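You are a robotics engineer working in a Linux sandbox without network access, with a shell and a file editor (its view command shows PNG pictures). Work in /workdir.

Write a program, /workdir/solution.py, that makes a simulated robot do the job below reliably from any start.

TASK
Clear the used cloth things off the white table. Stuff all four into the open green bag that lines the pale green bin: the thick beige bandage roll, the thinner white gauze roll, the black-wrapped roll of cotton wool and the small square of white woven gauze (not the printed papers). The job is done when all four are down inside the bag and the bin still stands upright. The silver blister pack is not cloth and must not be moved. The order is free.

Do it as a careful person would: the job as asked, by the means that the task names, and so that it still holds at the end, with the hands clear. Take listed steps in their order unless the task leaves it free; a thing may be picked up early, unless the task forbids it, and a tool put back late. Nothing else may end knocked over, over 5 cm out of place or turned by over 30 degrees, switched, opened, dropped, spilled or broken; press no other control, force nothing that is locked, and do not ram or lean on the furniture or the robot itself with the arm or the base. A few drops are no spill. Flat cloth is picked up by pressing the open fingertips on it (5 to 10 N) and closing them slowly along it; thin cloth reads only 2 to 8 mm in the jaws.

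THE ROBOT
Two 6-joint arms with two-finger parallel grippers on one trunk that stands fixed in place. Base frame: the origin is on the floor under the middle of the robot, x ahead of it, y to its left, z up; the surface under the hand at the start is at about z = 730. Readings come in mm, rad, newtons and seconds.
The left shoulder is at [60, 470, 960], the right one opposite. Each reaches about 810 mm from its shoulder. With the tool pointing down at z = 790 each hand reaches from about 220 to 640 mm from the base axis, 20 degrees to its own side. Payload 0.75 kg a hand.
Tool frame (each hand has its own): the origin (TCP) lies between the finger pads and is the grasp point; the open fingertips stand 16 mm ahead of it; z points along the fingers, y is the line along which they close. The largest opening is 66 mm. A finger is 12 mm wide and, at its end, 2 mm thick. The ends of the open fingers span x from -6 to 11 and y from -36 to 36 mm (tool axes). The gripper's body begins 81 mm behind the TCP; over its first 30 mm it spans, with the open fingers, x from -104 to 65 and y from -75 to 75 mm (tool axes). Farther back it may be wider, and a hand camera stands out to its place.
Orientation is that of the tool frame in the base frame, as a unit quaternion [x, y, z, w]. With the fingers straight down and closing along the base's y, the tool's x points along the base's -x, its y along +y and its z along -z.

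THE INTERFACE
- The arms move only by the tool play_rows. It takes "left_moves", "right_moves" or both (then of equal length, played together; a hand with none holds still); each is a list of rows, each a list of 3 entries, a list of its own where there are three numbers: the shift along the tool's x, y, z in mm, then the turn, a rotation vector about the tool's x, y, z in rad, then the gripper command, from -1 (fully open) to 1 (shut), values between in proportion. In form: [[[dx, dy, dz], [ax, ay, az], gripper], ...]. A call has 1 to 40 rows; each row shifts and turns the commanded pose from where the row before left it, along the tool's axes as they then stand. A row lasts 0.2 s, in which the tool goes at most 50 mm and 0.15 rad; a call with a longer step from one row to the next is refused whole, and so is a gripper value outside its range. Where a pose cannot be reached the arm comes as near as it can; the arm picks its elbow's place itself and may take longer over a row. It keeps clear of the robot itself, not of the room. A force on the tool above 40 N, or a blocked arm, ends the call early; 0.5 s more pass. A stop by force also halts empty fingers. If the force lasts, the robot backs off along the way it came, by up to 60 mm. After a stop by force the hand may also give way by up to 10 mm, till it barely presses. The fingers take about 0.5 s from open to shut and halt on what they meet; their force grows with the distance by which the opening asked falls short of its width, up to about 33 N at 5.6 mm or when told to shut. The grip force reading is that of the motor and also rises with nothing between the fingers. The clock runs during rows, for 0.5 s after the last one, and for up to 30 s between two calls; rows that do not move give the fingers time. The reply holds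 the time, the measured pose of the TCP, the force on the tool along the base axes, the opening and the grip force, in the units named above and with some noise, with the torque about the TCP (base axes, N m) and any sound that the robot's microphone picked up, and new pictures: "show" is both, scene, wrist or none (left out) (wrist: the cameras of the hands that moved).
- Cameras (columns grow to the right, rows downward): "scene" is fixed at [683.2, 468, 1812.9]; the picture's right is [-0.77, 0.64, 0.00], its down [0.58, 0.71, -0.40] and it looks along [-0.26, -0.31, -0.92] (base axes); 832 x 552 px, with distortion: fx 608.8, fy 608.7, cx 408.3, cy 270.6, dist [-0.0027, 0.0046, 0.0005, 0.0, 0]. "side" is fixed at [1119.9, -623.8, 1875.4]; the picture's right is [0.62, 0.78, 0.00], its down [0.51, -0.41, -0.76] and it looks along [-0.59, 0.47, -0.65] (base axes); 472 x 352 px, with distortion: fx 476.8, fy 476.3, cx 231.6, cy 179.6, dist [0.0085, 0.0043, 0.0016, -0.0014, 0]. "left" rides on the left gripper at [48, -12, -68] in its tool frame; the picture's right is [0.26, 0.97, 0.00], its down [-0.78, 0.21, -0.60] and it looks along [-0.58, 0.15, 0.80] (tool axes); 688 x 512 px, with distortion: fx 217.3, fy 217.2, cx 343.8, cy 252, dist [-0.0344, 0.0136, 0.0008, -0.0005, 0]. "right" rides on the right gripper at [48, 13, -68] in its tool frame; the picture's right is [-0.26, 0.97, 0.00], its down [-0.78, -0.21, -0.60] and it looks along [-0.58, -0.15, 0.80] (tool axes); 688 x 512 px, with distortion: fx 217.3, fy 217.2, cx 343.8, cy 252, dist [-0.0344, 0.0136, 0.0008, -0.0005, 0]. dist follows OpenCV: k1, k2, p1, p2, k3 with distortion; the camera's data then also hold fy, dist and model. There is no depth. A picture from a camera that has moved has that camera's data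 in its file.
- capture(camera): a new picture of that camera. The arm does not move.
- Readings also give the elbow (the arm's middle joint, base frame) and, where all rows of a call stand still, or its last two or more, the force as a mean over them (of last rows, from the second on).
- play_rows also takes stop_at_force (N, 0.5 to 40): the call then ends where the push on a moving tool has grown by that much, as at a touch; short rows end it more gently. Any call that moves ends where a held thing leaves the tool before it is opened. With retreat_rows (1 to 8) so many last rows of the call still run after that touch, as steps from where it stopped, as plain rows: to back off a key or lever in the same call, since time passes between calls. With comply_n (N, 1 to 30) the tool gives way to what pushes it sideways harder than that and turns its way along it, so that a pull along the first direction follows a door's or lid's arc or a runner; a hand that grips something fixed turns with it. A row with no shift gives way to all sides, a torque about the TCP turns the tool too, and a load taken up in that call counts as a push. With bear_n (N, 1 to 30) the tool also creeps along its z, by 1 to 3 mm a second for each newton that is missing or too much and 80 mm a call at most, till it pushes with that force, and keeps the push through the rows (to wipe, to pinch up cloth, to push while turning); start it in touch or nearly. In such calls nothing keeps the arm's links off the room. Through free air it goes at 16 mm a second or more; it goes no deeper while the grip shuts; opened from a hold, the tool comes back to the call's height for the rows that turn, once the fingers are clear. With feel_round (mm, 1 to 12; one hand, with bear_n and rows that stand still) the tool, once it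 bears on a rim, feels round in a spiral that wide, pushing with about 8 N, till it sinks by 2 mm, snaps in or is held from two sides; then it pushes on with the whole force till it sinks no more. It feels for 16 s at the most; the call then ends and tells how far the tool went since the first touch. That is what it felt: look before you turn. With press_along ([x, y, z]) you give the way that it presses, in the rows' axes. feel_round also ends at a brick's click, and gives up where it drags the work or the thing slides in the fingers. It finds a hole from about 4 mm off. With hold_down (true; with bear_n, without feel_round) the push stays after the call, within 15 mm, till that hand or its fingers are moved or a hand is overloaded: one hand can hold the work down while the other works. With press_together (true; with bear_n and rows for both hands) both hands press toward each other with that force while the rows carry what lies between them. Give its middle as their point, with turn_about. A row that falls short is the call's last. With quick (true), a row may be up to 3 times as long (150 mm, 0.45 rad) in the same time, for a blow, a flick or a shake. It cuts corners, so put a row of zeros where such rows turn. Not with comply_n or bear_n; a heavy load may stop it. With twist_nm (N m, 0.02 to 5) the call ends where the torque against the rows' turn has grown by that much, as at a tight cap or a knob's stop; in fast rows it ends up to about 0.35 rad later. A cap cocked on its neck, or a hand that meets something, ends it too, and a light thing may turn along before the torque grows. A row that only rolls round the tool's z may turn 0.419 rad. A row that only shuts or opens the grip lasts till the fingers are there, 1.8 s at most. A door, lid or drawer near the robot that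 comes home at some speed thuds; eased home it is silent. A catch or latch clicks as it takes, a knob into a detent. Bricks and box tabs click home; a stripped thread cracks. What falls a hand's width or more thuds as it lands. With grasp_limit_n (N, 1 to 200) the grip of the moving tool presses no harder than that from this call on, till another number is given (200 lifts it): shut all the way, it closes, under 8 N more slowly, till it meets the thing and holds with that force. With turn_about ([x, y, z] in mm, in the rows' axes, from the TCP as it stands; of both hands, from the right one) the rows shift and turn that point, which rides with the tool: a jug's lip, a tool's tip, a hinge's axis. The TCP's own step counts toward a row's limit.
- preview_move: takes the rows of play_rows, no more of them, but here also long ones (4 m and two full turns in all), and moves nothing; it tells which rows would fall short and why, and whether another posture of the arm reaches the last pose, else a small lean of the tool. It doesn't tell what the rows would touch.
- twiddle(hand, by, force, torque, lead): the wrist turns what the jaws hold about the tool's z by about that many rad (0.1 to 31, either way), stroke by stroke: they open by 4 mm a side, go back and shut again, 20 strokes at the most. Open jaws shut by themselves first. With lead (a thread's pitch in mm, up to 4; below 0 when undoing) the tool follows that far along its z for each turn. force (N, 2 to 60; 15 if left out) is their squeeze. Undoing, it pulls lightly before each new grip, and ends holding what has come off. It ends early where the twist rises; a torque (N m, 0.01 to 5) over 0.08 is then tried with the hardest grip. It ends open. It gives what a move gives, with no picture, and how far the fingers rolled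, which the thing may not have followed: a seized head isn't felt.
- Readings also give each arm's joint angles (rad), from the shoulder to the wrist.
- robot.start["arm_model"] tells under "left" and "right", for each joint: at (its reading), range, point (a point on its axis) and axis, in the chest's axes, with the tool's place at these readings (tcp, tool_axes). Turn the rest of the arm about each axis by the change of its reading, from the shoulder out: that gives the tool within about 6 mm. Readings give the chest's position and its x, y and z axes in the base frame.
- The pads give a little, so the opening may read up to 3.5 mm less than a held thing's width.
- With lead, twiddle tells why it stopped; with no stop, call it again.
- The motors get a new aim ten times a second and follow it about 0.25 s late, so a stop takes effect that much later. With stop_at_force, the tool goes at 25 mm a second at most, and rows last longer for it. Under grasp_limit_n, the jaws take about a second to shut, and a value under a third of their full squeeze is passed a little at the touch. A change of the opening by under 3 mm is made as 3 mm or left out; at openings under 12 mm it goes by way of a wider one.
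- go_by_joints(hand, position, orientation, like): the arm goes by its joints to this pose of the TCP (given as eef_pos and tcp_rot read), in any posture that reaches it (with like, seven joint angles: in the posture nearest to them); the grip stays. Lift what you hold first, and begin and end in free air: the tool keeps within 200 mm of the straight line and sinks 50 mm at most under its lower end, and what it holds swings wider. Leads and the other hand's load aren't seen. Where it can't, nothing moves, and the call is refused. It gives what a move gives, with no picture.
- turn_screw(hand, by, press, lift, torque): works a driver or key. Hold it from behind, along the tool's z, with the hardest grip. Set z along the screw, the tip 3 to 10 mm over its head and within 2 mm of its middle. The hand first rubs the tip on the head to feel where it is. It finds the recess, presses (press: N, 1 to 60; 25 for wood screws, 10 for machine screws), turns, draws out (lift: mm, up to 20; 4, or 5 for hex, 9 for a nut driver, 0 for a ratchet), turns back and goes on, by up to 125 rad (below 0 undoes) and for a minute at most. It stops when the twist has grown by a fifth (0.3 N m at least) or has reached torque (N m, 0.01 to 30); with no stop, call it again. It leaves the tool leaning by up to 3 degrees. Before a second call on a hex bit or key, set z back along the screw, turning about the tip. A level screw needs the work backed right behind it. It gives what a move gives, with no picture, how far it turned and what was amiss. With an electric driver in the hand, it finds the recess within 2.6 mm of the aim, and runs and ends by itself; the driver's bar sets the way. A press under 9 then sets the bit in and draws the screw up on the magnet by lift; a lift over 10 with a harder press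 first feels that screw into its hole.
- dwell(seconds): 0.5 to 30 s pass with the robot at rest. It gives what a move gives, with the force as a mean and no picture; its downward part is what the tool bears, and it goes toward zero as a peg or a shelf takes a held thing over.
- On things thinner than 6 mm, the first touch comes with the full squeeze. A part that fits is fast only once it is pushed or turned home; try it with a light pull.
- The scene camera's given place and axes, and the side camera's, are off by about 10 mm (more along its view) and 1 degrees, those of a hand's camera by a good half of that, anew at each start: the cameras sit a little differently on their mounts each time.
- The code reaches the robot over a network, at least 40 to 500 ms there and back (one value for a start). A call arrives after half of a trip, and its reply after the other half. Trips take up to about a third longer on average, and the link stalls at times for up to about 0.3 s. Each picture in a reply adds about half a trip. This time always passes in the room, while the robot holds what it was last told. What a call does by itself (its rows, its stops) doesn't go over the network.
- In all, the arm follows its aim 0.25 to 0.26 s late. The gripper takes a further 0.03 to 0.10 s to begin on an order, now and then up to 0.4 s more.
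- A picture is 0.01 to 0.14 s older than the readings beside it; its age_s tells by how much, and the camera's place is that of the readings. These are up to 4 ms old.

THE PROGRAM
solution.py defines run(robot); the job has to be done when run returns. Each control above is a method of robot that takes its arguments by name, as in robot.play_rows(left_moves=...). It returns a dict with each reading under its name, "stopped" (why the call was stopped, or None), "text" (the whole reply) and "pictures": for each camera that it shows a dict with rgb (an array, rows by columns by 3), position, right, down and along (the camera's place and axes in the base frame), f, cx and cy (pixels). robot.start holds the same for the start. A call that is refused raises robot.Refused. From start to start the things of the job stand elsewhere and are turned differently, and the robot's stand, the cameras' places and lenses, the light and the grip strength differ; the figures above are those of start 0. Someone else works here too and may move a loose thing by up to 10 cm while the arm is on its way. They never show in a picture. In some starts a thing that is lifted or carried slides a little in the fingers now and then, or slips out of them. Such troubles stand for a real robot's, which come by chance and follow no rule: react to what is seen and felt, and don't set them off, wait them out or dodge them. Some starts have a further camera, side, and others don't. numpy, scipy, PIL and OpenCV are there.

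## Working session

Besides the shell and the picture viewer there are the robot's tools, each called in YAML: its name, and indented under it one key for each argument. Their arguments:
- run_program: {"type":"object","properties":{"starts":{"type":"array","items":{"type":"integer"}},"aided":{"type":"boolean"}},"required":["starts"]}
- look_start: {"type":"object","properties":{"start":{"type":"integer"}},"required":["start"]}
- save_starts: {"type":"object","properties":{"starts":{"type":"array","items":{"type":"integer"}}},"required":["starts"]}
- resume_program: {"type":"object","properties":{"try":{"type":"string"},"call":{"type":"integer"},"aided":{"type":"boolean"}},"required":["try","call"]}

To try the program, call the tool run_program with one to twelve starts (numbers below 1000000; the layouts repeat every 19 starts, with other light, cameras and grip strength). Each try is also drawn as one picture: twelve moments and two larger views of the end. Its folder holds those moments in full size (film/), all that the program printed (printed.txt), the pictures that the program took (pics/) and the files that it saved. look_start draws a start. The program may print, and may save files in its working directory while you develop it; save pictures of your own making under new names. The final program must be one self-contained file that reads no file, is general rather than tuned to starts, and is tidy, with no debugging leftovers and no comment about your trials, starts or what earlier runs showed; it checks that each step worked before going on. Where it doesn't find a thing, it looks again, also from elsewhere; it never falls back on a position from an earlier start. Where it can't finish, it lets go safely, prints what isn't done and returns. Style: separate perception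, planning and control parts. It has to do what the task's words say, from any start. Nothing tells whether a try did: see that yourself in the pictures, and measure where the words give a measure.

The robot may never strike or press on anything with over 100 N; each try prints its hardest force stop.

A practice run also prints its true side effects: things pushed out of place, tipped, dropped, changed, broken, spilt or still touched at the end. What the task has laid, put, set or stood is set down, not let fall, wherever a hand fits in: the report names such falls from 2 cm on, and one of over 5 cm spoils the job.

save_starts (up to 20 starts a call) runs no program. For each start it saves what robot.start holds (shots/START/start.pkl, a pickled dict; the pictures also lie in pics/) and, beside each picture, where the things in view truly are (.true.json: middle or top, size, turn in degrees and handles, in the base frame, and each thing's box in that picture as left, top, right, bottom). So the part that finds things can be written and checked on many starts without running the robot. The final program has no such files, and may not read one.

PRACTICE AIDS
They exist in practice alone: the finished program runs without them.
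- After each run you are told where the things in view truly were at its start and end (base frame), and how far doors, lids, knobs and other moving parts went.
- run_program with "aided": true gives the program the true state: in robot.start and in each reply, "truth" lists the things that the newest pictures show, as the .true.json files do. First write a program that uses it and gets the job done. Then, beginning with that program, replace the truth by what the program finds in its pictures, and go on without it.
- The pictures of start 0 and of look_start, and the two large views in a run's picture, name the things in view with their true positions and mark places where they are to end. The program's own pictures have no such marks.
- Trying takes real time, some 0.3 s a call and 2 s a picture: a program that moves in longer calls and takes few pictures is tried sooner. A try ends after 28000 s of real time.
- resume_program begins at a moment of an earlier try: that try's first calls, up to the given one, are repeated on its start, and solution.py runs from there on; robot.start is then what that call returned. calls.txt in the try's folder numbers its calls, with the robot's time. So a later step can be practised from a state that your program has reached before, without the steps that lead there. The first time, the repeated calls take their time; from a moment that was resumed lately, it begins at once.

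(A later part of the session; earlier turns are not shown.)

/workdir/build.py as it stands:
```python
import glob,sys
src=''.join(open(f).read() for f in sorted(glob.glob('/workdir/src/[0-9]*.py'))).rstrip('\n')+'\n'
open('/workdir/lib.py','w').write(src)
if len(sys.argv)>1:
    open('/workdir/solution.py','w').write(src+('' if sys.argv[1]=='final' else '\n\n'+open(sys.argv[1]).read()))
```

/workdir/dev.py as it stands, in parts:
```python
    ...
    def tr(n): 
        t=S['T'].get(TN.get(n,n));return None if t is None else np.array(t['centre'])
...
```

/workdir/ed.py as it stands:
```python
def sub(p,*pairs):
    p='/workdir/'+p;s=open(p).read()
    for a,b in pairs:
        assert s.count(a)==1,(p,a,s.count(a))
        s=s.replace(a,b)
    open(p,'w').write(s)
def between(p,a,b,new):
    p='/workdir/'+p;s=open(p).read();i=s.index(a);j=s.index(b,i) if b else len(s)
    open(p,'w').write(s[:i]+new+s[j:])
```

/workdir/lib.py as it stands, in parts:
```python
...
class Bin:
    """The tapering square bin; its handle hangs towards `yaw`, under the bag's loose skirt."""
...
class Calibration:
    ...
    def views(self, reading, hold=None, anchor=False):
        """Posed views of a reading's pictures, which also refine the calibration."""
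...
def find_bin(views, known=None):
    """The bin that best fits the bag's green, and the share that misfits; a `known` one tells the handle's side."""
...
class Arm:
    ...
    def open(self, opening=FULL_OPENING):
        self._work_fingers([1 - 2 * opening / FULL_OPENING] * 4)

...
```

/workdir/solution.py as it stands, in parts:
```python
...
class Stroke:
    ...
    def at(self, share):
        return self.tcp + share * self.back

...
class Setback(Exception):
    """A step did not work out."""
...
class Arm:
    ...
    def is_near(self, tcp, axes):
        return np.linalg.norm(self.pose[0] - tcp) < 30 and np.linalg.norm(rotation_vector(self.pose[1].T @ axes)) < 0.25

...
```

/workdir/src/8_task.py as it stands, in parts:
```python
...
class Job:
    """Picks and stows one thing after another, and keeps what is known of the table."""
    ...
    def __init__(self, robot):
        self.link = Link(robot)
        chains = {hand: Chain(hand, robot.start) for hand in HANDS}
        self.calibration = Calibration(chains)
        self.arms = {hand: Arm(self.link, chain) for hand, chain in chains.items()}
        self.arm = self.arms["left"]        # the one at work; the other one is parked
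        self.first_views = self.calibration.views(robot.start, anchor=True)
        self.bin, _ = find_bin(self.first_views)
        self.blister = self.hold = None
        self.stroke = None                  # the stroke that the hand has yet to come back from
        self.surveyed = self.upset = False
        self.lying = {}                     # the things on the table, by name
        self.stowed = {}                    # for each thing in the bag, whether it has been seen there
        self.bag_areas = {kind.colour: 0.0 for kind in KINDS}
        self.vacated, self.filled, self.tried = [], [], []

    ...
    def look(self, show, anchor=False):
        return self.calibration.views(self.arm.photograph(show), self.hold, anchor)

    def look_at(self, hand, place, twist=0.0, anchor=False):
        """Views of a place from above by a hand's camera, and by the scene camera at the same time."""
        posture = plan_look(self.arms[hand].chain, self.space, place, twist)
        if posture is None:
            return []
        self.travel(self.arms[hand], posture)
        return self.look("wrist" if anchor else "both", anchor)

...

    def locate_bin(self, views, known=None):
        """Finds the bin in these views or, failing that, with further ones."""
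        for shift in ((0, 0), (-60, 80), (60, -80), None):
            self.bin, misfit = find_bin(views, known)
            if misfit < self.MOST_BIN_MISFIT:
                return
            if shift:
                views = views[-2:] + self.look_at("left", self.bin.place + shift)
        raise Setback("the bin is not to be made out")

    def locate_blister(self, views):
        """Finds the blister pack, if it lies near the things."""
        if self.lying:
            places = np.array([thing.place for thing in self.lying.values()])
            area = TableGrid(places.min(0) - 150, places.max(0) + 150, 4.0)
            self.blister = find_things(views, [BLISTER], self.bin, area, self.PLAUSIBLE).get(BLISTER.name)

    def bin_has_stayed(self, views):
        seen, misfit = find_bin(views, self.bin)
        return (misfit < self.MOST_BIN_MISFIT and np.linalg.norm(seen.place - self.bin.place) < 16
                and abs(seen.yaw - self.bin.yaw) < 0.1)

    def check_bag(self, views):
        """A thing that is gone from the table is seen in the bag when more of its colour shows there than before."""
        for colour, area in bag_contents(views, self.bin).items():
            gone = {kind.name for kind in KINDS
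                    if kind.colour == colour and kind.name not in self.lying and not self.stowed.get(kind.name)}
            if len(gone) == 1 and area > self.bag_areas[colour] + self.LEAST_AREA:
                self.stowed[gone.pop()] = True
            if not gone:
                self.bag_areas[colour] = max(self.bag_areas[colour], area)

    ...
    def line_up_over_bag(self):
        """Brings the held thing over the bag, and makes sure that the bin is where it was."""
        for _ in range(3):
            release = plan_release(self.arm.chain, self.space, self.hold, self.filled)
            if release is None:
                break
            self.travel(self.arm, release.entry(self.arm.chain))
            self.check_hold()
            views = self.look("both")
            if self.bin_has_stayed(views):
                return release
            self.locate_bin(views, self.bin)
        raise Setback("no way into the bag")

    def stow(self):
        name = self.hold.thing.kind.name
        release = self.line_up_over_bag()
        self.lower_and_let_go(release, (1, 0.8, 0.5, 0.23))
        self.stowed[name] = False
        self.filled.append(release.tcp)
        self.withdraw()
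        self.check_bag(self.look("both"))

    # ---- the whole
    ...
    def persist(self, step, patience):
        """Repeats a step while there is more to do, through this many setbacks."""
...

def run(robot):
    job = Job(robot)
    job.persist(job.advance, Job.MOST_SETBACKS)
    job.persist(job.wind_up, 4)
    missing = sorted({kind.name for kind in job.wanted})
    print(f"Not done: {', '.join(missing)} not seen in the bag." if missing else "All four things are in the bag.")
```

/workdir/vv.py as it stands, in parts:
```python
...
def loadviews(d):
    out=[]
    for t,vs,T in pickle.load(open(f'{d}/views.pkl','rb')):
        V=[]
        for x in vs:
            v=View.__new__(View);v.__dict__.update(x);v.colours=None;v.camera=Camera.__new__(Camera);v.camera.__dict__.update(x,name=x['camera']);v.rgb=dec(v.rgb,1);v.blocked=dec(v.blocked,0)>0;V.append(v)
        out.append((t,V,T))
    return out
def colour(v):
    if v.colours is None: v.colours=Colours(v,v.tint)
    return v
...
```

run_program:
  starts: [1028,1029,1031,1032,1033,1034]

```text
start 1028: the program ran to its end; ended at 292 s after 124 calls; force stops 0; side effects: none; picture: runs/014_start1028/film.png
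truly, at the start (base frame, mm): blister pack middle [447.0, -91.0, 732.0], turned -178.0 degrees; crepe bandage middle [509.0, 80.0, 750.0]; waste bin middle [424.0, 342.0, 861.0], turned 150.0 degrees; gauze bandage middle [370.0, 80.0, 745.0]; cotton wool roll middle [500.0, -29.0, 747.0]; gauze swab middle [370.0, -40.0, 731.0], its own corners [[350.0, -85.0, 731.0], [415.0, -60.0, 731.0], [390.0, 5.0, 731.0], [325.0, -20.0, 731.0]], 100% lying open; hand gel pump bottle pump middle [362.0, -525.0, 928.0], slid to -0.0 (shut 0.0, open 13.0); lid middle [360.0, -620.0, 940.0], turned 100.0 degrees; bin handle middle [281.0, 411.0, 891.0], turned to -0.0 degrees (shut 0.0, open 220.0); bin liner middle [422.0, 343.0, 875.0]; lid middle [455.0, -490.0, 859.0], turned 80.0 degrees; hand gel pump bottle middle [360.0, -515.0, 818.0], turned 100.0 degrees; water bottle middle [360.0, -620.0, 836.0], turned 100.0 degrees; medicine bottle middle [455.0, -490.0, 798.0], turned 80.0 degrees; rubber stamp middle [350.0, -425.0, 769.0], turned 80.0 degrees; tumbler middle [450.0, -600.0, 776.0], turned 0.0 degrees
truly, at the end (base frame, mm): blister pack middle [447.0, -91.0, 732.0], turned -178.0 degrees; crepe bandage middle [385.0, 355.0, 756.0]; waste bin middle [424.0, 342.0, 861.0], turned 150.0 degrees; gauze bandage middle [400.0, 293.0, 748.0]; cotton wool roll middle [448.0, 333.0, 752.0]; gauze swab middle [386.0, 353.0, 737.0], its own corners [[412.0, 325.0, 742.0], [414.0, 382.0, 738.0], [358.0, 372.0, 735.0], [360.0, 322.0, 742.0]], 68% lying open; hand gel pump bottle pump middle [362.0, -525.0, 928.0], slid to -0.0 (shut 0.0, open 13.0); lid middle [360.0, -620.0, 940.0], turned 100.0 degrees; bin handle middle [281.0, 411.0, 891.0], turned to -0.0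 degrees (shut 0.0, open 220.0); bin liner middle [415.0, 343.0, 875.0]; lid middle [455.0, -490.0, 859.0], turned 80.0 degrees; hand gel pump bottle middle [360.0, -515.0, 818.0], turned 100.0 degrees; water bottle middle [360.0, -620.0, 836.0], turned 100.0 degrees; medicine bottle middle [455.0, -490.0, 798.0], turned 80.0 degrees; rubber stamp middle [350.0, -425.0, 769.0], turned 80.0 degrees; tumbler middle [450.0, -600.0, 776.0], turned 0.0 degrees
truly, parts that move: hand gel pump bottle pump slides from 0 (shut) to 13 (open) mm: -0 at the start, -0 to -0 on the way, -0 at the end; bin handle turns from 0 (shut) to 220 (open) degrees: -0 at the start, -0 to -0 on the way, -0 at the end; Monday lid turns from 0 (shut) to 125 (open) degrees: -0 at the start, -0 to -0 on the way, -0 at the end; Tuesday lid turns from 0 (shut) to 125 (open) degrees: -0 at the start, -0 to -0 on the way, -0 at the end; tweezer arm turns from 0 (shut) to 2 (open) degrees: -0 at the start, -0 to -0 on the way, -0 at the end; Wednesday lid turns from 0 (shut) to 125 (open) degrees: -0 at the start, -0 to -0 on the way, -0 at the end; Thursday lid turns from 0 (shut) to 125 (open) degrees: -0 at the start, -0 to -0 on the way, -0 at the end; Friday lid turns from 0 (shut) to 125 (open) degrees: -0 at the start, -0 to -0 on the way, -0 at the end
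All four things are in the bag.

start 1029: the program ran to its end; ended at 364 s after 147 calls; force stops 0; side effects: none; picture: runs/014_start1029/film.png
truly, at the start (base frame, mm): blister pack middle [465.0, -138.0, 732.0], turned 2.0 degrees; crepe bandage middle [459.0, 30.0, 750.0]; waste bin middle [414.0, 229.0, 861.0], turned 69.0 degrees; gauze bandage middle [320.0, 30.0, 745.0]; cotton wool roll middle [450.0, -79.0, 747.0]; gauze swab middle [320.0, -90.0, 731.0], its own corners [[300.0, -135.0, 731.0], [365.0, -110.0, 731.0], [340.0, -45.0, 731.0], [275.0, -70.0, 731.0]], 100% lying open; hand gel pump bottle pump middle [312.0, -575.0, 928.0], slid to -0.0 (shut 0.0, open 13.0); lid middle [310.0, -670.0, 940.0], turned 100.0 degrees; bin liner middle [415.0, 231.0, 875.0]; lid middle [405.0, -540.0, 859.0], turned 80.0 degrees; hand gel pump bottle middle [310.0, -565.0, 818.0], turned 100.0 degrees; bin handle middle [461.0, 381.0, 891.0], turned to -0.0 degrees (shut 0.0, open 220.0); medicine bottle middle [405.0, -540.0, 798.0], turned 80.0 degrees; water bottle middle [310.0, -670.0, 836.0], turned 100.0 degrees; rubber stamp middle [300.0, -475.0, 769.0], turned 80.0 degrees; inspection card middle [405.0, -435.0, 730.0], its own corners [[352.0, -478.0, 730.0], [462.0, -472.0, 730.0], [458.0, -392.0, 730.0], [348.0, -398.0, 730.0]], 100% lying open
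truly, at the end (base frame, mm): blister pack middle [465.0, -138.0, 732.0], turned 2.0 degrees; crepe bandage middle [399.0, 241.0, 756.0]; waste bin middle [416.0, 224.0, 861.0], turned 69.0 degrees; gauze bandage middle [427.0, 205.0, 749.0]; cotton wool roll middle [436.0, 175.0, 769.0]; gauze swab middle [400.0, 227.0, 741.0], its own corners [[437.0, 235.0, 741.0], [380.0, 263.0, 737.0], [374.0, 204.0, 742.0], [406.0, 205.0, 769.0]], 56% lying open; hand gel pump bottle pump middle [312.0, -575.0, 928.0], slid to -0.0 (shut 0.0, open 13.0); lid middle [310.0, -670.0, 940.0], turned 100.0 degrees; bin handle middle [463.0, 376.0, 891.0], turned to -0.0 degrees (shut 0.0, open 220.0); lid middle [405.0, -540.0, 859.0], turned 80.0 degrees; hand gel pump bottle middle [310.0, -565.0, 818.0], turned 100.0 degrees; bin liner middle [418.0, 219.0, 875.0]; water bottle middle [310.0, -670.0, 836.0], turned 100.0 degrees; medicine bottle middle [405.0, -540.0, 798.0], turned 80.0 degrees; rubber stamp middle [300.0, -475.0, 769.0], turned 80.0 degrees
truly, parts that move: hand gel pump bottle pump slides from 0 (shut) to 13 (open) mm: -0 at the start, -0 to -0 on the way, -0 at the end; bin handle turns from 0 (shut) to 220 (open) degrees: -0 at the start, -0 to -0 on the way, -0 at the end; Monday lid turns from 0 (shut) to 125 (open) degrees: -0 at the start, -0 to -0 on the way, -0 at the end; Tuesday lid turns from 0 (shut) to 125 (open) degrees: -0 at the start, -0 to -0 on the way, -0 at the end; tweezer arm turns from 0 (shut) to 2 (open) degrees: -0 at the start, -0 to -0 on the way, -0 at the end; Wednesday lid turns from 0 (shut) to 125 (open) degrees: -0 at the start, -0 to -0 on the way, -0 at the end; Thursday lid turns from 0 (shut) to 125 (open) degrees: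 -0 at the start, -0 to -0 on the way, -0 at the end; Friday lid turns from 0 (shut) to 125 (open) degrees: -0 at the start, -0 to -0 on the way, -0 at the end
All four things are in the bag.

start 1031: the program ran to its end; ended at 361 s after 132 calls; force stops 0; side effects: none; picture: runs/014_start1031/film.png
truly, at the start (base frame, mm): blister pack middle [412.0, -93.0, 732.0], turned 35.0 degrees; crepe bandage middle [459.0, 80.0, 750.0]; waste bin middle [414.0, 369.0, 861.0], turned -16.0 degrees; gauze bandage middle [320.0, 80.0, 745.0]; cotton wool roll middle [450.0, -29.0, 747.0]; gauze swab middle [320.0, -40.0, 731.0], its own corners [[300.0, -85.0, 731.0], [365.0, -60.0, 731.0], [340.0, 5.0, 731.0], [275.0, -20.0, 731.0]], 100% lying open; hand gel pump bottle pump middle [312.0, -525.0, 928.0], slid to -0.0 (shut 0.0, open 13.0); lid middle [310.0, -620.0, 940.0], turned 100.0 degrees; lid middle [405.0, -490.0, 859.0], turned 80.0 degrees; bin liner middle [416.0, 368.0, 875.0]; hand gel pump bottle middle [310.0, -515.0, 818.0], turned 100.0 degrees; water bottle middle [310.0, -620.0, 836.0], turned 100.0 degrees; medicine bottle middle [405.0, -490.0, 798.0], turned 80.0 degrees; rubber stamp middle [300.0, -425.0, 769.0], turned 80.0 degrees; bin handle middle [570.0, 337.0, 891.0], turned to -0.0 degrees (shut 0.0, open 220.0); tumbler middle [400.0, -600.0, 776.0], turned 0.0 degrees
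truly, at the end (base frame, mm): blister pack middle [412.0, -93.0, 732.0], turned 35.0 degrees; crepe bandage middle [394.0, 353.0, 756.0]; waste bin middle [414.0, 369.0, 861.0], turned -16.0 degrees; gauze bandage middle [467.0, 394.0, 752.0]; cotton wool roll middle [427.0, 398.0, 771.0]; gauze swab middle [428.0, 374.0, 739.0], its own corners [[412.0, 338.0, 736.0], [456.0, 345.0, 735.0], [455.0, 402.0, 741.0], [394.0, 397.0, 739.0]], 68% lying open; hand gel pump bottle pump middle [312.0, -525.0, 928.0], slid to -0.0 (shut 0.0, open 13.0); lid middle [310.0, -620.0, 940.0], turned 100.0 degrees; lid middle [405.0, -490.0, 859.0], turned 80.0 degrees; bin liner middle [413.0, 370.0, 874.0]; hand gel pump bottle middle [310.0, -515.0, 818.0], turned 100.0 degrees; water bottle middle [310.0, -620.0, 836.0], turned 100.0 degrees; medicine bottle middle [405.0, -490.0, 798.0], turned 80.0 degrees; rubber stamp middle [300.0, -425.0, 769.0], turned 80.0 degrees; bin handle middle [570.0, 337.0, 891.0], turned to -0.0 degrees (shut 0.0, open 220.0); tumbler middle [400.0, -600.0, 776.0], turned 0.0 degrees
truly, parts that move: hand gel pump bottle pump slides from 0 (shut) to 13 (open) mm: -0 at the start, -0 to -0 on the way, -0 at the end; bin handle turns from 0 (shut) to 220 (open) degrees: -0 at the start, -0 to -0 on the way, -0 at the end; Monday lid turns from 0 (shut) to 125 (open) degrees: -0 at the start, -0 to -0 on the way, -0 at the end; Tuesday lid turns from 0 (shut) to 125 (open) degrees: -0 at the start, -0 to -0 on the way, -0 at the end; tweezer arm turns from 0 (shut) to 2 (open) degrees: -0 at the start, -0 to -0 on the way, -0 at the end; Wednesday lid turns from 0 (shut) to 125 (open) degrees: -0 at the start, -0 to -0 on the way, -0 at the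 end; Thursday lid turns from 0 (shut) to 125 (open) degrees: -0 at the start, -0 to -0 on the way, -0 at the end; Friday lid turns from 0 (shut) to 125 (open) degrees: -0 at the start, -0 to -0 on the way, -0 at the end
All four things are in the bag.

start 1032: the program ran to its end; ended at 327 s after 123 calls; force stops 0; side effects: none; picture: runs/014_start1032/film.png
truly, at the start (base frame, mm): blister pack middle [572.0, -146.0, 732.0], turned 171.0 degrees; crepe bandage middle [559.0, 80.0, 750.0]; waste bin middle [519.0, 334.0, 861.0], turned 10.0 degrees; gauze bandage middle [420.0, 80.0, 745.0]; cotton wool roll middle [550.0, -29.0, 747.0]; gauze swab middle [420.0, -40.0, 731.0], its own corners [[400.0, -85.0, 731.0], [465.0, -60.0, 731.0], [440.0, 5.0, 731.0], [375.0, -20.0, 731.0]], 100% lying open; hand gel pump bottle pump middle [412.0, -525.0, 928.0], slid to -0.0 (shut 0.0, open 13.0); lid middle [410.0, -620.0, 940.0], turned 100.0 degrees; lid middle [505.0, -490.0, 859.0], turned 80.0 degrees; hand gel pump bottle middle [410.0, -515.0, 818.0], turned 100.0 degrees; water bottle middle [410.0, -620.0, 836.0], turned 100.0 degrees; bin liner middle [521.0, 334.0, 875.0]; rubber stamp middle [400.0, -425.0, 769.0], turned 80.0 degrees; medicine bottle middle [505.0, -490.0, 798.0], turned 80.0 degrees
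truly, at the end (base frame, mm): blister pack middle [572.0, -146.0, 732.0], turned 171.0 degrees; crepe bandage middle [477.0, 321.0, 760.0]; waste bin middle [519.0, 334.0, 861.0], turned 10.0 degrees; gauze bandage middle [530.0, 347.0, 750.0]; cotton wool roll middle [524.0, 319.0, 772.0]; gauze swab middle [494.0, 307.0, 738.0], its own corners [[492.0, 275.0, 736.0], [518.0, 282.0, 735.0], [502.0, 338.0, 735.0], [461.0, 311.0, 741.0]], 51% lying open; hand gel pump bottle pump middle [412.0, -525.0, 928.0], slid to -0.0 (shut 0.0, open 13.0); lid middle [410.0, -620.0, 940.0], turned 100.0 degrees; lid middle [505.0, -490.0, 859.0], turned 80.0 degrees; hand gel pump bottle middle [410.0, -515.0, 818.0], turned 100.0 degrees; bin liner middle [523.0, 340.0, 875.0]; water bottle middle [410.0, -620.0, 836.0], turned 100.0 degrees; rubber stamp middle [400.0, -425.0, 769.0], turned 80.0 degrees; medicine bottle middle [505.0, -490.0, 798.0], turned 80.0 degrees
truly, parts that move: hand gel pump bottle pump slides from 0 (shut) to 13 (open) mm: -0 at the start, -0 to -0 on the way, -0 at the end; bin handle turns from 0 (shut) to 220 (open) degrees: -0 at the start, -0 to -0 on the way, -0 at the end; Monday lid turns from 0 (shut) to 125 (open) degrees: -0 at the start, -0 to -0 on the way, -0 at the end; Tuesday lid turns from 0 (shut) to 125 (open) degrees: -0 at the start, -0 to -0 on the way, -0 at the end; tweezer arm turns from 0 (shut) to 2 (open) degrees: -0 at the start, -0 to -0 on the way, -0 at the end; Wednesday lid turns from 0 (shut) to 125 (open) degrees: -0 at the start, -0 to -0 on the way, -0 at the end; Thursday lid turns from 0 (shut) to 125 (open) degrees: -0 at the start, -0 to -0 on the way, -0 at the end; Friday lid turns from 0 (shut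) to 125 (open) degrees: -0 at the start, -0 to -0 on the way, -0 at the end
All four things are in the bag.

start 1033: the program ran to its end; ended at 296 s after 120 calls; force stops 0; side effects: none; picture: runs/014_start1033/film.png
truly, at the start (base frame, mm): blister pack middle [500.0, -115.0, 732.0], turned -132.0 degrees; crepe bandage middle [559.0, 80.0, 750.0]; waste bin middle [499.0, 325.0, 861.0], turned 176.0 degrees; gauze bandage middle [420.0, 80.0, 745.0]; cotton wool roll middle [550.0, -29.0, 747.0]; gauze swab middle [420.0, -40.0, 731.0], its own corners [[400.0, -85.0, 731.0], [465.0, -60.0, 731.0], [440.0, 5.0, 731.0], [375.0, -20.0, 731.0]], 100% lying open; hand gel pump bottle pump middle [412.0, -525.0, 928.0], slid to -0.0 (shut 0.0, open 13.0); lid middle [410.0, -620.0, 940.0], turned 100.0 degrees; bin handle middle [340.0, 325.0, 891.0], turned to -0.0 degrees (shut 0.0, open 220.0); lid middle [505.0, -490.0, 859.0], turned 80.0 degrees; bin liner middle [497.0, 325.0, 875.0]; hand gel pump bottle middle [410.0, -515.0, 818.0], turned 100.0 degrees; water bottle middle [410.0, -620.0, 836.0], turned 100.0 degrees; rubber stamp middle [400.0, -425.0, 769.0], turned 80.0 degrees; medicine bottle middle [505.0, -490.0, 798.0], turned 80.0 degrees
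truly, at the end (base frame, mm): blister pack middle [500.0, -115.0, 732.0], turned -132.0 degrees; crepe bandage middle [494.0, 289.0, 759.0]; waste bin middle [499.0, 325.0, 861.0], turned 176.0 degrees; gauze bandage middle [439.0, 288.0, 749.0]; cotton wool roll middle [504.0, 339.0, 751.0]; gauze swab middle [498.0, 261.0, 743.0], its own corners [[479.0, 244.0, 762.0], [540.0, 249.0, 753.0], [507.0, 293.0, 735.0], [463.0, 275.0, 739.0]], 60% lying open; hand gel pump bottle pump middle [412.0, -525.0, 928.0], slid to -0.0 (shut 0.0, open 13.0); lid middle [410.0, -620.0, 940.0], turned 100.0 degrees; bin handle middle [340.0, 325.0, 891.0], turned to -0.0 degrees (shut 0.0, open 220.0); lid middle [505.0, -490.0, 859.0], turned 80.0 degrees; bin liner middle [489.0, 316.0, 877.0]; hand gel pump bottle middle [410.0, -515.0, 818.0], turned 100.0 degrees; water bottle middle [410.0, -620.0, 836.0], turned 100.0 degrees; rubber stamp middle [400.0, -425.0, 769.0], turned 80.0 degrees; medicine bottle middle [505.0, -490.0, 798.0], turned 80.0 degrees
truly, parts that move: hand gel pump bottle pump slides from 0 (shut) to 13 (open) mm: -0 at the start, -0 to -0 on the way, -0 at the end; bin handle turns from 0 (shut) to 220 (open) degrees: -0 at the start, -0 to -0 on the way, -0 at the end; Monday lid turns from 0 (shut) to 125 (open) degrees: -0 at the start, -0 to -0 on the way, -0 at the end; Tuesday lid turns from 0 (shut) to 125 (open) degrees: -0 at the start, -0 to -0 on the way, -0 at the end; tweezer arm turns from 0 (shut) to 2 (open) degrees: -0 at the start, -0 to -0 on the way, -0 at the end; Wednesday lid turns from 0 (shut) to 125 (open) degrees: -0 at the start, -0 to -0 on the way, -0 at the end; Thursday lid turns from 0 (shut) to 125 (open) degrees: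 -0 at the start, -0 to -0 on the way, -0 at the end; Friday lid turns from 0 (shut) to 125 (open) degrees: -0 at the start, -0 to -0 on the way, -0 at the end
All four things are in the bag.

start 1034: the program ran to its end; ended at 324 s after 125 calls; force stops 0; side effects: none; picture: runs/014_start1034/film.png
truly, at the start (base frame, mm): blister pack middle [533.0, -109.0, 732.0], turned 119.0 degrees; crepe bandage middle [509.0, 80.0, 750.0]; waste bin middle [404.0, 372.0, 861.0], turned 164.0 degrees; gauze bandage middle [370.0, 80.0, 745.0]; cotton wool roll middle [500.0, -29.0, 747.0]; gauze swab middle [370.0, -40.0, 731.0], its own corners [[350.0, -85.0, 731.0], [415.0, -60.0, 731.0], [390.0, 5.0, 731.0], [325.0, -20.0, 731.0]], 100% lying open; hand gel pump bottle pump middle [362.0, -525.0, 928.0], slid to -0.0 (shut 0.0, open 13.0); lid middle [360.0, -620.0, 940.0], turned 100.0 degrees; lid middle [455.0, -490.0, 859.0], turned 80.0 degrees; bin handle middle [248.0, 403.0, 891.0], turned to -0.0 degrees (shut 0.0, open 220.0); bin liner middle [402.0, 373.0, 875.0]; hand gel pump bottle middle [360.0, -515.0, 818.0], turned 100.0 degrees; water bottle middle [360.0, -620.0, 836.0], turned 100.0 degrees; medicine bottle middle [455.0, -490.0, 798.0], turned 80.0 degrees; rubber stamp middle [350.0, -425.0, 769.0], turned 80.0 degrees; tumbler middle [450.0, -600.0, 776.0], turned 0.0 degrees
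truly, at the end (base frame, mm): blister pack middle [533.0, -109.0, 732.0], turned 119.0 degrees; crepe bandage middle [438.0, 310.0, 767.0]; waste bin middle [404.0, 372.0, 861.0], turned 164.0 degrees; gauze bandage middle [380.0, 401.0, 748.0]; cotton wool roll middle [402.0, 362.0, 753.0]; gauze swab middle [418.0, 344.0, 738.0], its own corners [[450.0, 315.0, 745.0], [442.0, 383.0, 741.0], [390.0, 374.0, 735.0], [393.0, 309.0, 748.0]], 86% lying open; hand gel pump bottle pump middle [362.0, -525.0, 928.0], slid to -0.0 (shut 0.0, open 13.0); lid middle [360.0, -620.0, 940.0], turned 100.0 degrees; bin handle middle [248.0, 403.0, 891.0], turned to -0.0 degrees (shut 0.0, open 220.0); bin liner middle [403.0, 366.0, 875.0]; lid middle [455.0, -490.0, 859.0], turned 80.0 degrees; hand gel pump bottle middle [360.0, -515.0, 818.0], turned 100.0 degrees; water bottle middle [360.0, -620.0, 836.0], turned 100.0 degrees; medicine bottle middle [455.0, -490.0, 798.0], turned 80.0 degrees; rubber stamp middle [350.0, -425.0, 769.0], turned 80.0 degrees; tumbler middle [450.0, -600.0, 776.0], turned 0.0 degrees
truly, parts that move: hand gel pump bottle pump slides from 0 (shut) to 13 (open) mm: -0 at the start, -0 to -0 on the way, -0 at the end; bin handle turns from 0 (shut) to 220 (open) degrees: -0 at the start, -0 to -0 on the way, -0 at the end; Monday lid turns from 0 (shut) to 125 (open) degrees: -0 at the start, -0 to -0 on the way, -0 at the end; Tuesday lid turns from 0 (shut) to 125 (open) degrees: -0 at the start, -0 to -0 on the way, -0 at the end; tweezer arm turns from 0 (shut) to 2 (open) degrees: -0 at the start, -0 to -0 on the way, -0 at the end; Wednesday lid turns from 0 (shut) to 125 (open) degrees: -0 at the start, -0 to -0 on the way, -0 at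 the end; Thursday lid turns from 0 (shut) to 125 (open) degrees: -0 at the start, -0 to -0 on the way, -0 at the end
All four things are in the bag.
```

View /workdir/runs/014_start1029/film.png

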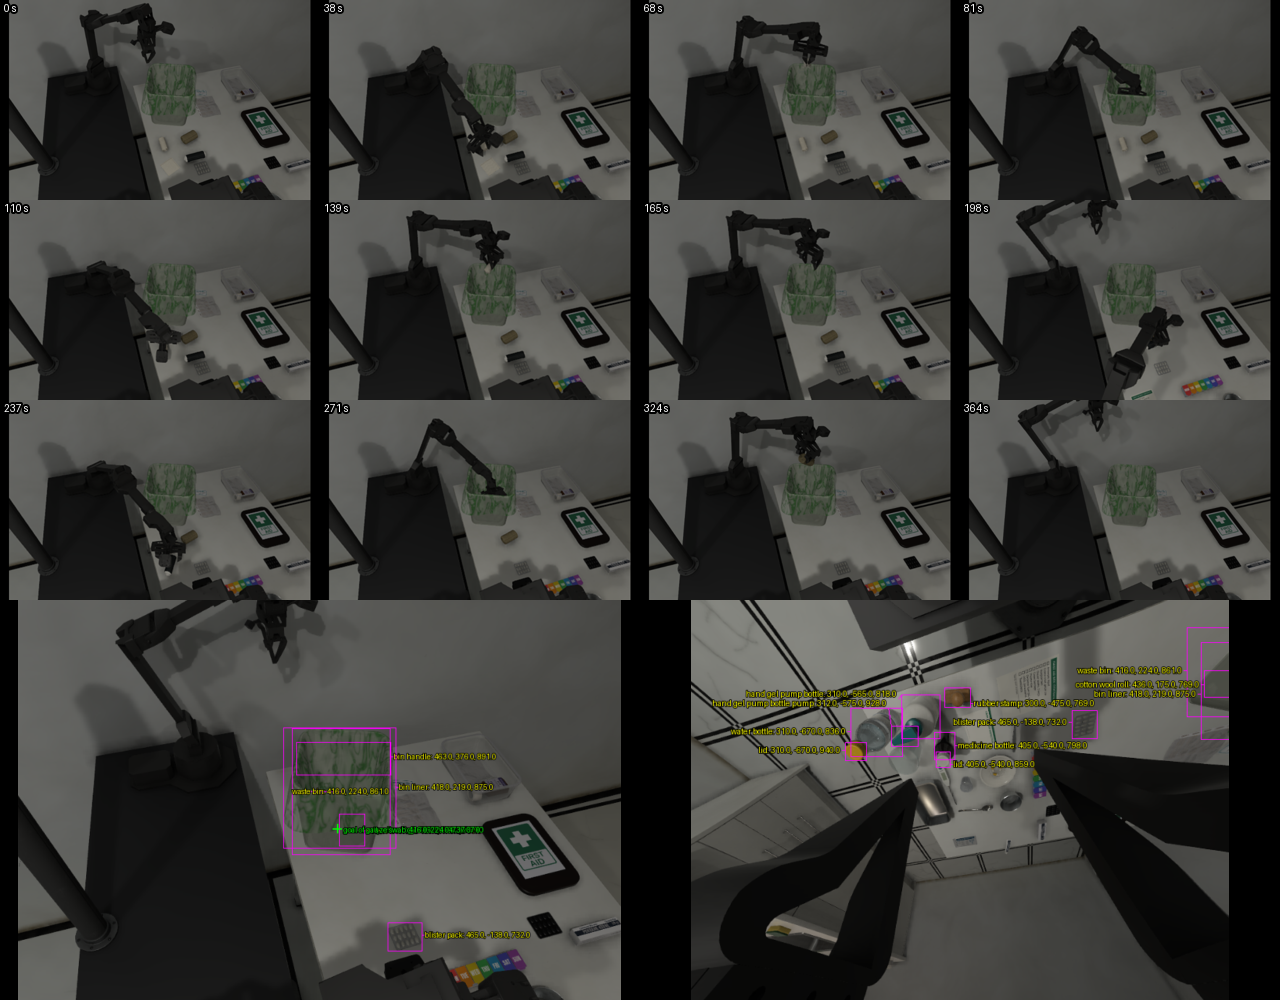

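```bash
cd /workdir; cat > t21.py <<'E'
from vv import *
import re,os
for d in sorted(glob.glob('runs/014*')+glob.glob('runs/013*')):
    if not os.path.exists(d+'/views.pkl'): continue
    L=loadviews(d);tr=open(d+'/trace.txt').read().split('\n')
    b=[l for l in tr if '  bin [' in l][1];x=[float(a) for a in re.findall(r'-?\d+\.?\d*',b)]
    B=Bin(np.array(x[1:3]),np.radians(x[3]));out=[]
    for i,l in enumerate(tr):
        if ' SET ' in l:
            nx=[m for m in tr[i:] if 'views' in m or 'SEARCH' in m][0]
            if 'SEARCH' in nx: continue
            V=[colour(v) for v in L[int(nx.split()[2])][1]]
            s,m=find_bin(V,B);out.append('%.0f %.0f° %.2f'%(np.linalg.norm(s.place-B.place),np.degrees(s.yaw-B.yaw),m))
    print(d,' | '.join(out),flush=True)
E
OMP_NUM_THREADS=1 python3 t21.py
```

```text
runs/013_start1000 3 0° 0.01 | 2 1° 0.01 | 2 1° 0.02 | 2 1° 0.02
runs/013_start1001 6 -0° 0.03 | 6 -0° 0.01 | 7 -1° 0.03 | 5 1° 0.04
runs/013_start1003 8 2° 0.02 | 8 1° 0.03 | 9 1° 0.02 | 6 0° 0.01
runs/013_start1005 6 -1° 0.05 | 6 -0° 0.04 | 6 -0° 0.04 | 7 -1° 0.04
runs/013_start1006 2 -1° 0.04 | 2 -1° 0.04 | 1 -2° 0.03 | 4 -1° 0.04
runs/013_start1007 10 1° 0.03 | 5 1° 0.03 | 3 -1° 0.02 | 8 -1° 0.02
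runs/013_start1008 8 -0° 0.02 | 5 1° 0.01 | 7 -1° 0.03 | 8 -0° 0.03
runs/013_start1011 6 -2° 0.04 | 8 -2° 0.06 | 7 -2° 0.04 | 8 -3° 0.07
runs/014_start1028 4 -0° 0.01 | 4 1° 0.01 | 1 1° 0.02 | 0 0° 0.02
runs/014_start1029 4 -0° 0.03 | 2 0° 0.04 | 3 0° 0.04 | 8 -1° 0.04
runs/014_start1031 9 0° 0.11 | 10 1° 0.06 | 9 1° 0.09 | 10 1° 0.09
runs/014_start1032 6 1° 0.03 | 7 -0° 0.04 | 2 -2° 0.03 | 2 -2° 0.03
runs/014_start1033 4 1° 0.02 | 8 -0° 0.06 | 5 -0° 0.06 | 3 -1° 0.05
runs/014_start1034 2 -0° 0.03 | 1 -1° 0.02 | 2 -1° 0.03 | 1 -1° 0.02
```

```bash
cd /workdir; python3 - <<'E'
from ed import *
between('src/8_task.py','    def locate_bin(','    def locate_blister','''    def locate_bin(self, views, known=None):
        """Finds the upright bin in these views or, failing that, with further ones."""
        for shift in ((0, 0), (-60, 80), (60, -80), None):
            seen, misfit = find_bin(views, known)
            self.bin_stands = misfit < self.MOST_BIN_MISFIT
            if self.bin_stands:
                self.bin = seen
                return
            if shift:
                views = views[-2:] + self.look_at("left", self.bin.place + shift)
        raise Setback("the bin is not seen upright")

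''')
between('src/8_task.py','    def bin_has_stayed(','    def check_bag','''    def check_bin(self, views):
        """Makes sure that the bin stands, and tells whether it does so where it did."""
        before = self.bin
        self.locate_bin(views, before)
        if np.linalg.norm(self.bin.place - before.place) < 16 and abs(self.bin.yaw - before.yaw) < 0.1:
            self.bin = before
        return self.bin is before

''')
sub('src/8_task.py',('self.surveyed = self.upset = False','self.surveyed = self.bin_stands = self.upset = False'),
('''            views = self.look("both")
            if self.bin_has_stayed(views):
                return release
            self.locate_bin(views, self.bin)
''','''            if self.check_bin(self.look("both")) and self.arm.is_near(release.at(1), release.axes):
                return release
'''),
('''        self.check_bag(self.look("both"))
''','''        views = self.look("both")
        self.check_bin(views)
        self.check_bag(views)
'''))
between('src/8_task.py','\n\ndef run(robot)',None,'''
    def report(self):
        undone = sorted({f"the {kind.name} is not seen in the bag" for kind in self.wanted})
        if not self.bin_stands:
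            undone.append("the bin is not seen upright")
        print(f"Not done: {'; '.join(undone)}." if undone else "All four things are in the bag, and the bin stands.")


def run(robot):
    job = Job(robot)
    job.persist(job.advance, Job.MOST_SETBACKS)
    job.persist(job.wind_up, 4)
    job.report()
''')
E
python3 build.py final; awk 'length>120{print FILENAME": "FNR}' solution.py; python3 -m pyflakes solution.py 2>&1 | head; python3 -c "import solution"; sed -n 270,480p solution.py; tail -42 solution.py
```

```text
python3.13: No module named pyflakes
        skirt = np.maximum(self._skirt(*local), self.HEM_Z - local[2]) + self.SKIRT_GIVE
        block = np.min([self._wall(*local), skirt, self._handle(*local)], 0)
        return np.max([block, local[2] - self.RIM_Z, self.inside(points)], 0)


# ======================================================================== Perception

class TableGrid:
    """Square cells over a part of the table; rows run along x and columns along y."""

    def __init__(self, low, high, cell=1.0):
        self.low, self.cell = np.asarray(low, float), cell
        self.xy = np.stack(np.meshgrid(np.arange(low[0], high[0], cell), np.arange(low[1], high[1], cell),
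                                       indexing="ij"), -1)

    def points(self, height):
        return np.dstack([self.xy, np.full(self.xy.shape[:2], height)])

    def place(self, pixels):
        return self.low + np.asarray(pixels, float)[..., ::-1] * self.cell


class Camera:
    """A camera's lens, and its best known pose when it took one picture."""

    def __init__(self, name, picture):
        self.name = name
        self.focal = np.array([picture["f"], picture.get("fy", picture["f"])])
        self.centre = np.array([picture["cx"], picture["cy"]])
        self.distortion = np.array(picture.get("dist", np.zeros(5)), float)
        self.position = np.array(picture["position"], float)
        self.axes = Rotation.from_matrix(np.array([picture[k] for k in ("right", "down", "along")]).T).as_matrix()
        self.given = self.position, self.axes
        self.angles = None          # of the arm that carries it

    def project(self, points):
        local = (points - self.position) @ self.axes
        x, y = np.moveaxis(np.clip(local[..., :2] / np.maximum(local[..., 2:], 1e-3), -3, 3), -1, 0)
        k1, k2, p1, p2, k3 = self.distortion
        r2 = x * x + y * y
        gain = 1 + r2 * (k1 + r2 * (k2 + r2 * k3))
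        bent = np.stack([x * gain + 2 * p1 * x * y + p2 * (r2 + 2 * x * x),
                         y * gain + 2 * p2 * x * y + p1 * (r2 + 2 * y * y)], -1)
        return bent * self.focal + self.centre

    def rays(self, pixels):
        """Directions in the camera's own axes."""
        bent = ((np.asarray(pixels, float) - self.centre) / self.focal).reshape(-1, 1, 2)
        flat = cv2.undistortPointsIter(bent, np.eye(3), self.distortion, None, None, (3, 30, 1e-8))[:, 0]
        return np.column_stack([flat, np.ones(len(flat))])

    def at_height(self, rays, height):
        ways = rays @ self.axes.T
        return self.position + ways * (height - self.position[2]) / ways[:, 2:]


class View:
    """A picture, the camera that took it, and the pixels that the robot itself hides."""

    def __init__(self, name, picture):
        self.camera = Camera(name, picture)
        self.rgb = np.ascontiguousarray(picture["rgb"], np.uint8)
        self.blocked = np.zeros(self.rgb.shape[:2], bool)
        self.colours = None

    def sample(self, image, points):
        """An image's values at a 2-D array of points, and whether each point is in view."""
        pixels = self.camera.project(points).astype(np.float32)
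        column, row = pixels[..., 0], pixels[..., 1]
        free = np.uint8(~self.blocked)
        free[:2] = free[-2:] = free[:, :2] = free[:, -2:] = 0
        return (cv2.remap(image, column, row, cv2.INTER_LINEAR, borderMode=cv2.BORDER_REPLICATE),
                cv2.remap(free, column, row, cv2.INTER_NEAREST) > 0)

    def shares(self, points, *colours):
        """The share of each of these colours at a 2-D array of points, then whether each point is in view."""
        values, seen = self.sample(cv2.merge([self.colours.images[colour] for colour in colours]), points)
        return *np.moveaxis(np.atleast_3d(values) / Colours.FULL, -1, 0), seen

    def colour_at(self, colour, points):
        """A colour's share at points on the table, and each point's weight: nil if hidden, more if near."""
        share, bag, seen = self.shares(points, colour, "bag")
        sharpness = np.minimum(self.camera.focal[0] / np.linalg.norm(points - self.camera.position, axis=-1), 1.5)
        return share, sharpness * (seen & (bag < 0.5))

    def block(self, points, radii):
        """Marks the pixels that balls round these points cover."""
        camera, mask = self.camera, np.uint8(self.blocked)
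        depths = (points - camera.position) @ camera.axes[:, 2]
        for pixel, radius, depth in zip(camera.project(points), np.broadcast_to(radii, len(points)), depths):
            if depth > 1.2 * radius:
                cv2.circle(mask, np.int32(pixel).tolist(), int(radius * camera.focal[0] / depth), 1, -1)
        self.blocked = mask > 0

    def brightness(self):
        """Grey values, as a share of the bright surfaces' value."""
        grey = cv2.GaussianBlur(self.rgb.mean(2, dtype=np.float32), (0, 0), 0.7)
        return grey / max(float(np.percentile(grey[~self.blocked], 88)), 1.0)


def ramp(values, start, full):
    return np.clip((values - start) / (full - start), 0, 1)


def grown(mask, size):
    return cv2.dilate(np.uint8(mask), np.ones((size, size))) > 0


class Colours:
    """How much each pixel of a view looks like each of the materials, judged against the table's white."""

    TABLE = TableGrid((280, -330), (720, 560), 4.0)
    FULL = 255

    def __init__(self, view, known_tint=None):
        red, green, blue = np.moveaxis(np.log(cv2.GaussianBlur(np.float32(view.rgb), (0, 0), 1.0) + 4), -1, 0)
        tones = np.dstack([(red + green + blue) / 3, (red + green) / 2 - blue, green - (red + blue) / 2])
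        samples, seen = view.sample(tones, self.TABLE.points(TABLE_Z))
        self.tint = self._table_tint(samples[seen], known_tint) if seen.any() else known_tint
        white, in_light, by_shade = self.tint
        shade = np.clip(white - tones[..., :1], 0, 0.7)
        light = np.exp(tones[..., 0] - white)
        warm, green = np.moveaxis(tones[..., 1:] - np.float32(in_light) - shade * np.float32(by_shade), -1, 0)
        shares = {
            "pale": (ramp(warm, 0.016, 0.038) * ramp(warm, 0.2, 0.13) * ramp(green - 0.3 * warm, 0.025, 0.01)
                     * ramp(light, 0.25, 0.42)),
            "brown": ramp(warm, 0.13, 0.2) * ramp(np.abs(green - 0.3 * warm), 0.09, 0.05) * ramp(light, 0.95, 0.75),
            "black": ramp(light, 0.42, 0.28) * ramp(warm, 0.13, 0.06),
            "green": ramp(green - 0.4 * np.maximum(warm, 0), 0.012, 0.04) * ramp(light, 0.12, 0.22),
            "dimpled": ramp(np.sqrt(np.abs(cv2.cornerMinEigenVal(tones[..., 0], 5))), 0.014, 0.032)}
        shares["bag"] = grown(cv2.GaussianBlur(shares["green"], (0, 0), 2) > 0.7, 5)
        self.images = {colour: np.uint8(np.rint(self.FULL * share)) for colour, share in shares.items()}

    @staticmethod
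    def _table_tint(samples, known):
        """The table's lightness, its tint in the light, and how shade changes that."""
        if known is None:
            samples = samples[samples[:, 0] > np.percentile(samples[:, 0], 85) - 0.9]
            samples = samples[samples[:, 2] < np.percentile(samples[:, 2], 15) + 0.035]
        else:
            alike = (np.abs(samples[:, 1:] - known[1]) < (0.028, 0.02)).all(1)
            samples = samples[alike & (samples[:, 0] > known[0] - 1)]
            if len(samples) < 1500:
                return known
        white = float(np.percentile(samples[:, 0], 70))
        shade = np.column_stack([np.ones(len(samples)), np.clip(white - samples[:, 0], 0, 0.7)])
        tint = np.vstack([np.median(samples[:, 1:], 0), (0, 0)])
        for tolerance in (0.03, 0.02, 0.012, 0.012):
            weights = 1 / (1 + ((samples[:, 1:] - shade @ tint)**2).sum(1) / tolerance**2)**2
            weighted = shade.T * weights
            tint = np.linalg.solve(weighted @ shade + np.diag([0, 0.002 * weights.sum()]), weighted @ samples[:, 1:])
        return white, tint[0], tint[1]


class Landmarks:
    """Marks on the table and on the bag's floor in one view, described as seen from straight above."""

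    AREA = TableGrid((260, -650), (950, 650), 1.25)
    FINDER = cv2.SIFT_create(contrastThreshold=0.012)
    STRIP, OVERLAP = 192, 64

    def __init__(self, view):
        camera = self.camera = view.camera
        brightness = view.brightness()
        strips = [self._strip(view, brightness, first) for first in range(0, self.AREA.xy.shape[1], self.STRIP)]
        places, self.looks = (np.concatenate(parts) for parts in zip(*strips))
        self.rays, self.heights = np.zeros((0, 3)), np.zeros(0)
        if len(places):
            self.rays = camera.rays(camera.project(places))
            green = view.sample(cv2.blur(view.colours.images["green"], (9, 9)), places[None])[0][0]
            self.heights = np.where(green > 0.8 * Colours.FULL, Bin.FLOOR_Z, TABLE_Z)

    def _strip(self, view, brightness, first):
        """Places and looks of the marks in one strip of the area; all of it at once would take much memory."""
        left = max(first - self.OVERLAP, 0)
        points = self.AREA.points(TABLE_Z)[:, left:first + self.STRIP + self.OVERLAP]
        top, seen = view.sample(brightness, points)
        position = view.camera.position
        seen &= np.linalg.norm(points[..., :2] - position[:2], axis=-1) < 3 * (position[2] - TABLE_Z)
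        # Black lines belong to the room's floor or to things that stand out of the table's plane.
        usable = np.uint8(~grown(~seen, 7) & ~grown(seen & (top <= 0.3), 21))
        usable[:, :first - left] = usable[:, first - left + self.STRIP:] = 0
        top = np.uint8(np.clip(top * 190, 0, 255))
        found = {k.pt: k for k in self.FINDER.detect(top, usable)} if usable.any() else {}
        if not found:
            return np.zeros((0, 3)), np.zeros((0, 128), np.float32)
        upright, looks = self.FINDER.compute(top, [cv2.KeyPoint(*k.pt, k.size, 0, k.response, k.octave)
                                                   for k in found.values()])
        places = self.AREA.place(np.add([k.pt for k in upright], (left, 0)))
        return np.column_stack([places, np.full(len(places), TABLE_Z)]), looks

    def match(self, other, within):
        """Both views' rays to the marks that they show in one level plane, and the marks' heights."""
        if min(len(self.rays), len(other.rays)) < 8:
            return None
        mine, theirs = (side.camera.at_height(side.rays, TABLE_Z)[:, :2] for side in (self, other))
        near = np.uint8(np.linalg.norm(mine[:, None] - theirs, axis=-1) < within + 30)
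        pairs = np.array([(two[0].queryIdx, two[0].trainIdx)
                          for two in cv2.BFMatcher().knnMatch(self.looks, other.looks, k=2, mask=near)
                          if len(two) == 2 and two[0].distance < min(0.8 * two[1].distance, 260)], int).reshape(-1, 2)
        pairs = pairs[np.linalg.norm(mine[pairs[:, 0]] - theirs[pairs[:, 1]], axis=1) < within]
        if len(pairs) < 8:
            return None
        warp, agree = cv2.estimateAffine2D(mine[pairs[:, 0]], theirs[pairs[:, 1]],
                                           ransacReprojThreshold=2 + within / 40)
        if warp is None or agree.sum() < 7 or np.abs(warp[:, :2] - np.eye(2)).max() > 0.04 + within / 800:
            return None
        pairs = pairs[agree.ravel() > 0]
        pairs = pairs[np.unique(np.linspace(0, len(pairs) - 1, 50).astype(int))]
        return self.rays[pairs[:, 0]], other.rays[pairs[:, 1]], self.heights[pairs[:, 0]]

            self.lay_down()
        elif self.lying:
            self.pick()
        else:
            self.search()
            return bool(self.lying)
        return True

    def wind_up(self):
        """Does the next step towards empty hands that are clear of everything; False once they are."""
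        if self.hold:
            self.lay_down()
            return True
        self.travel(self.arm, self.PARKED)
        return False

    def persist(self, step, patience):
        """Repeats a step while there is more to do, through this many setbacks."""
        for _ in range(self.MOST_STEPS):
            try:
                if self.upset:
                    self.recover()
                if not step():
                    return
            except Setback as setback:
                print(f"Setback: {setback}.")
                self.upset, patience = True, patience - 1
                if not patience:
                    return

    def report(self):
        undone = sorted({f"the {kind.name} is not seen in the bag" for kind in self.wanted})
        if not self.bin_stands:
            undone.append("the bin is not seen upright")
        print(f"Not done: {'; '.join(undone)}." if undone else "All four things are in the bag, and the bin stands.")


def run(robot):
    job = Job(robot)
    job.persist(job.advance, Job.MOST_SETBACKS)
    job.persist(job.wind_up, 4)
    job.report()
```

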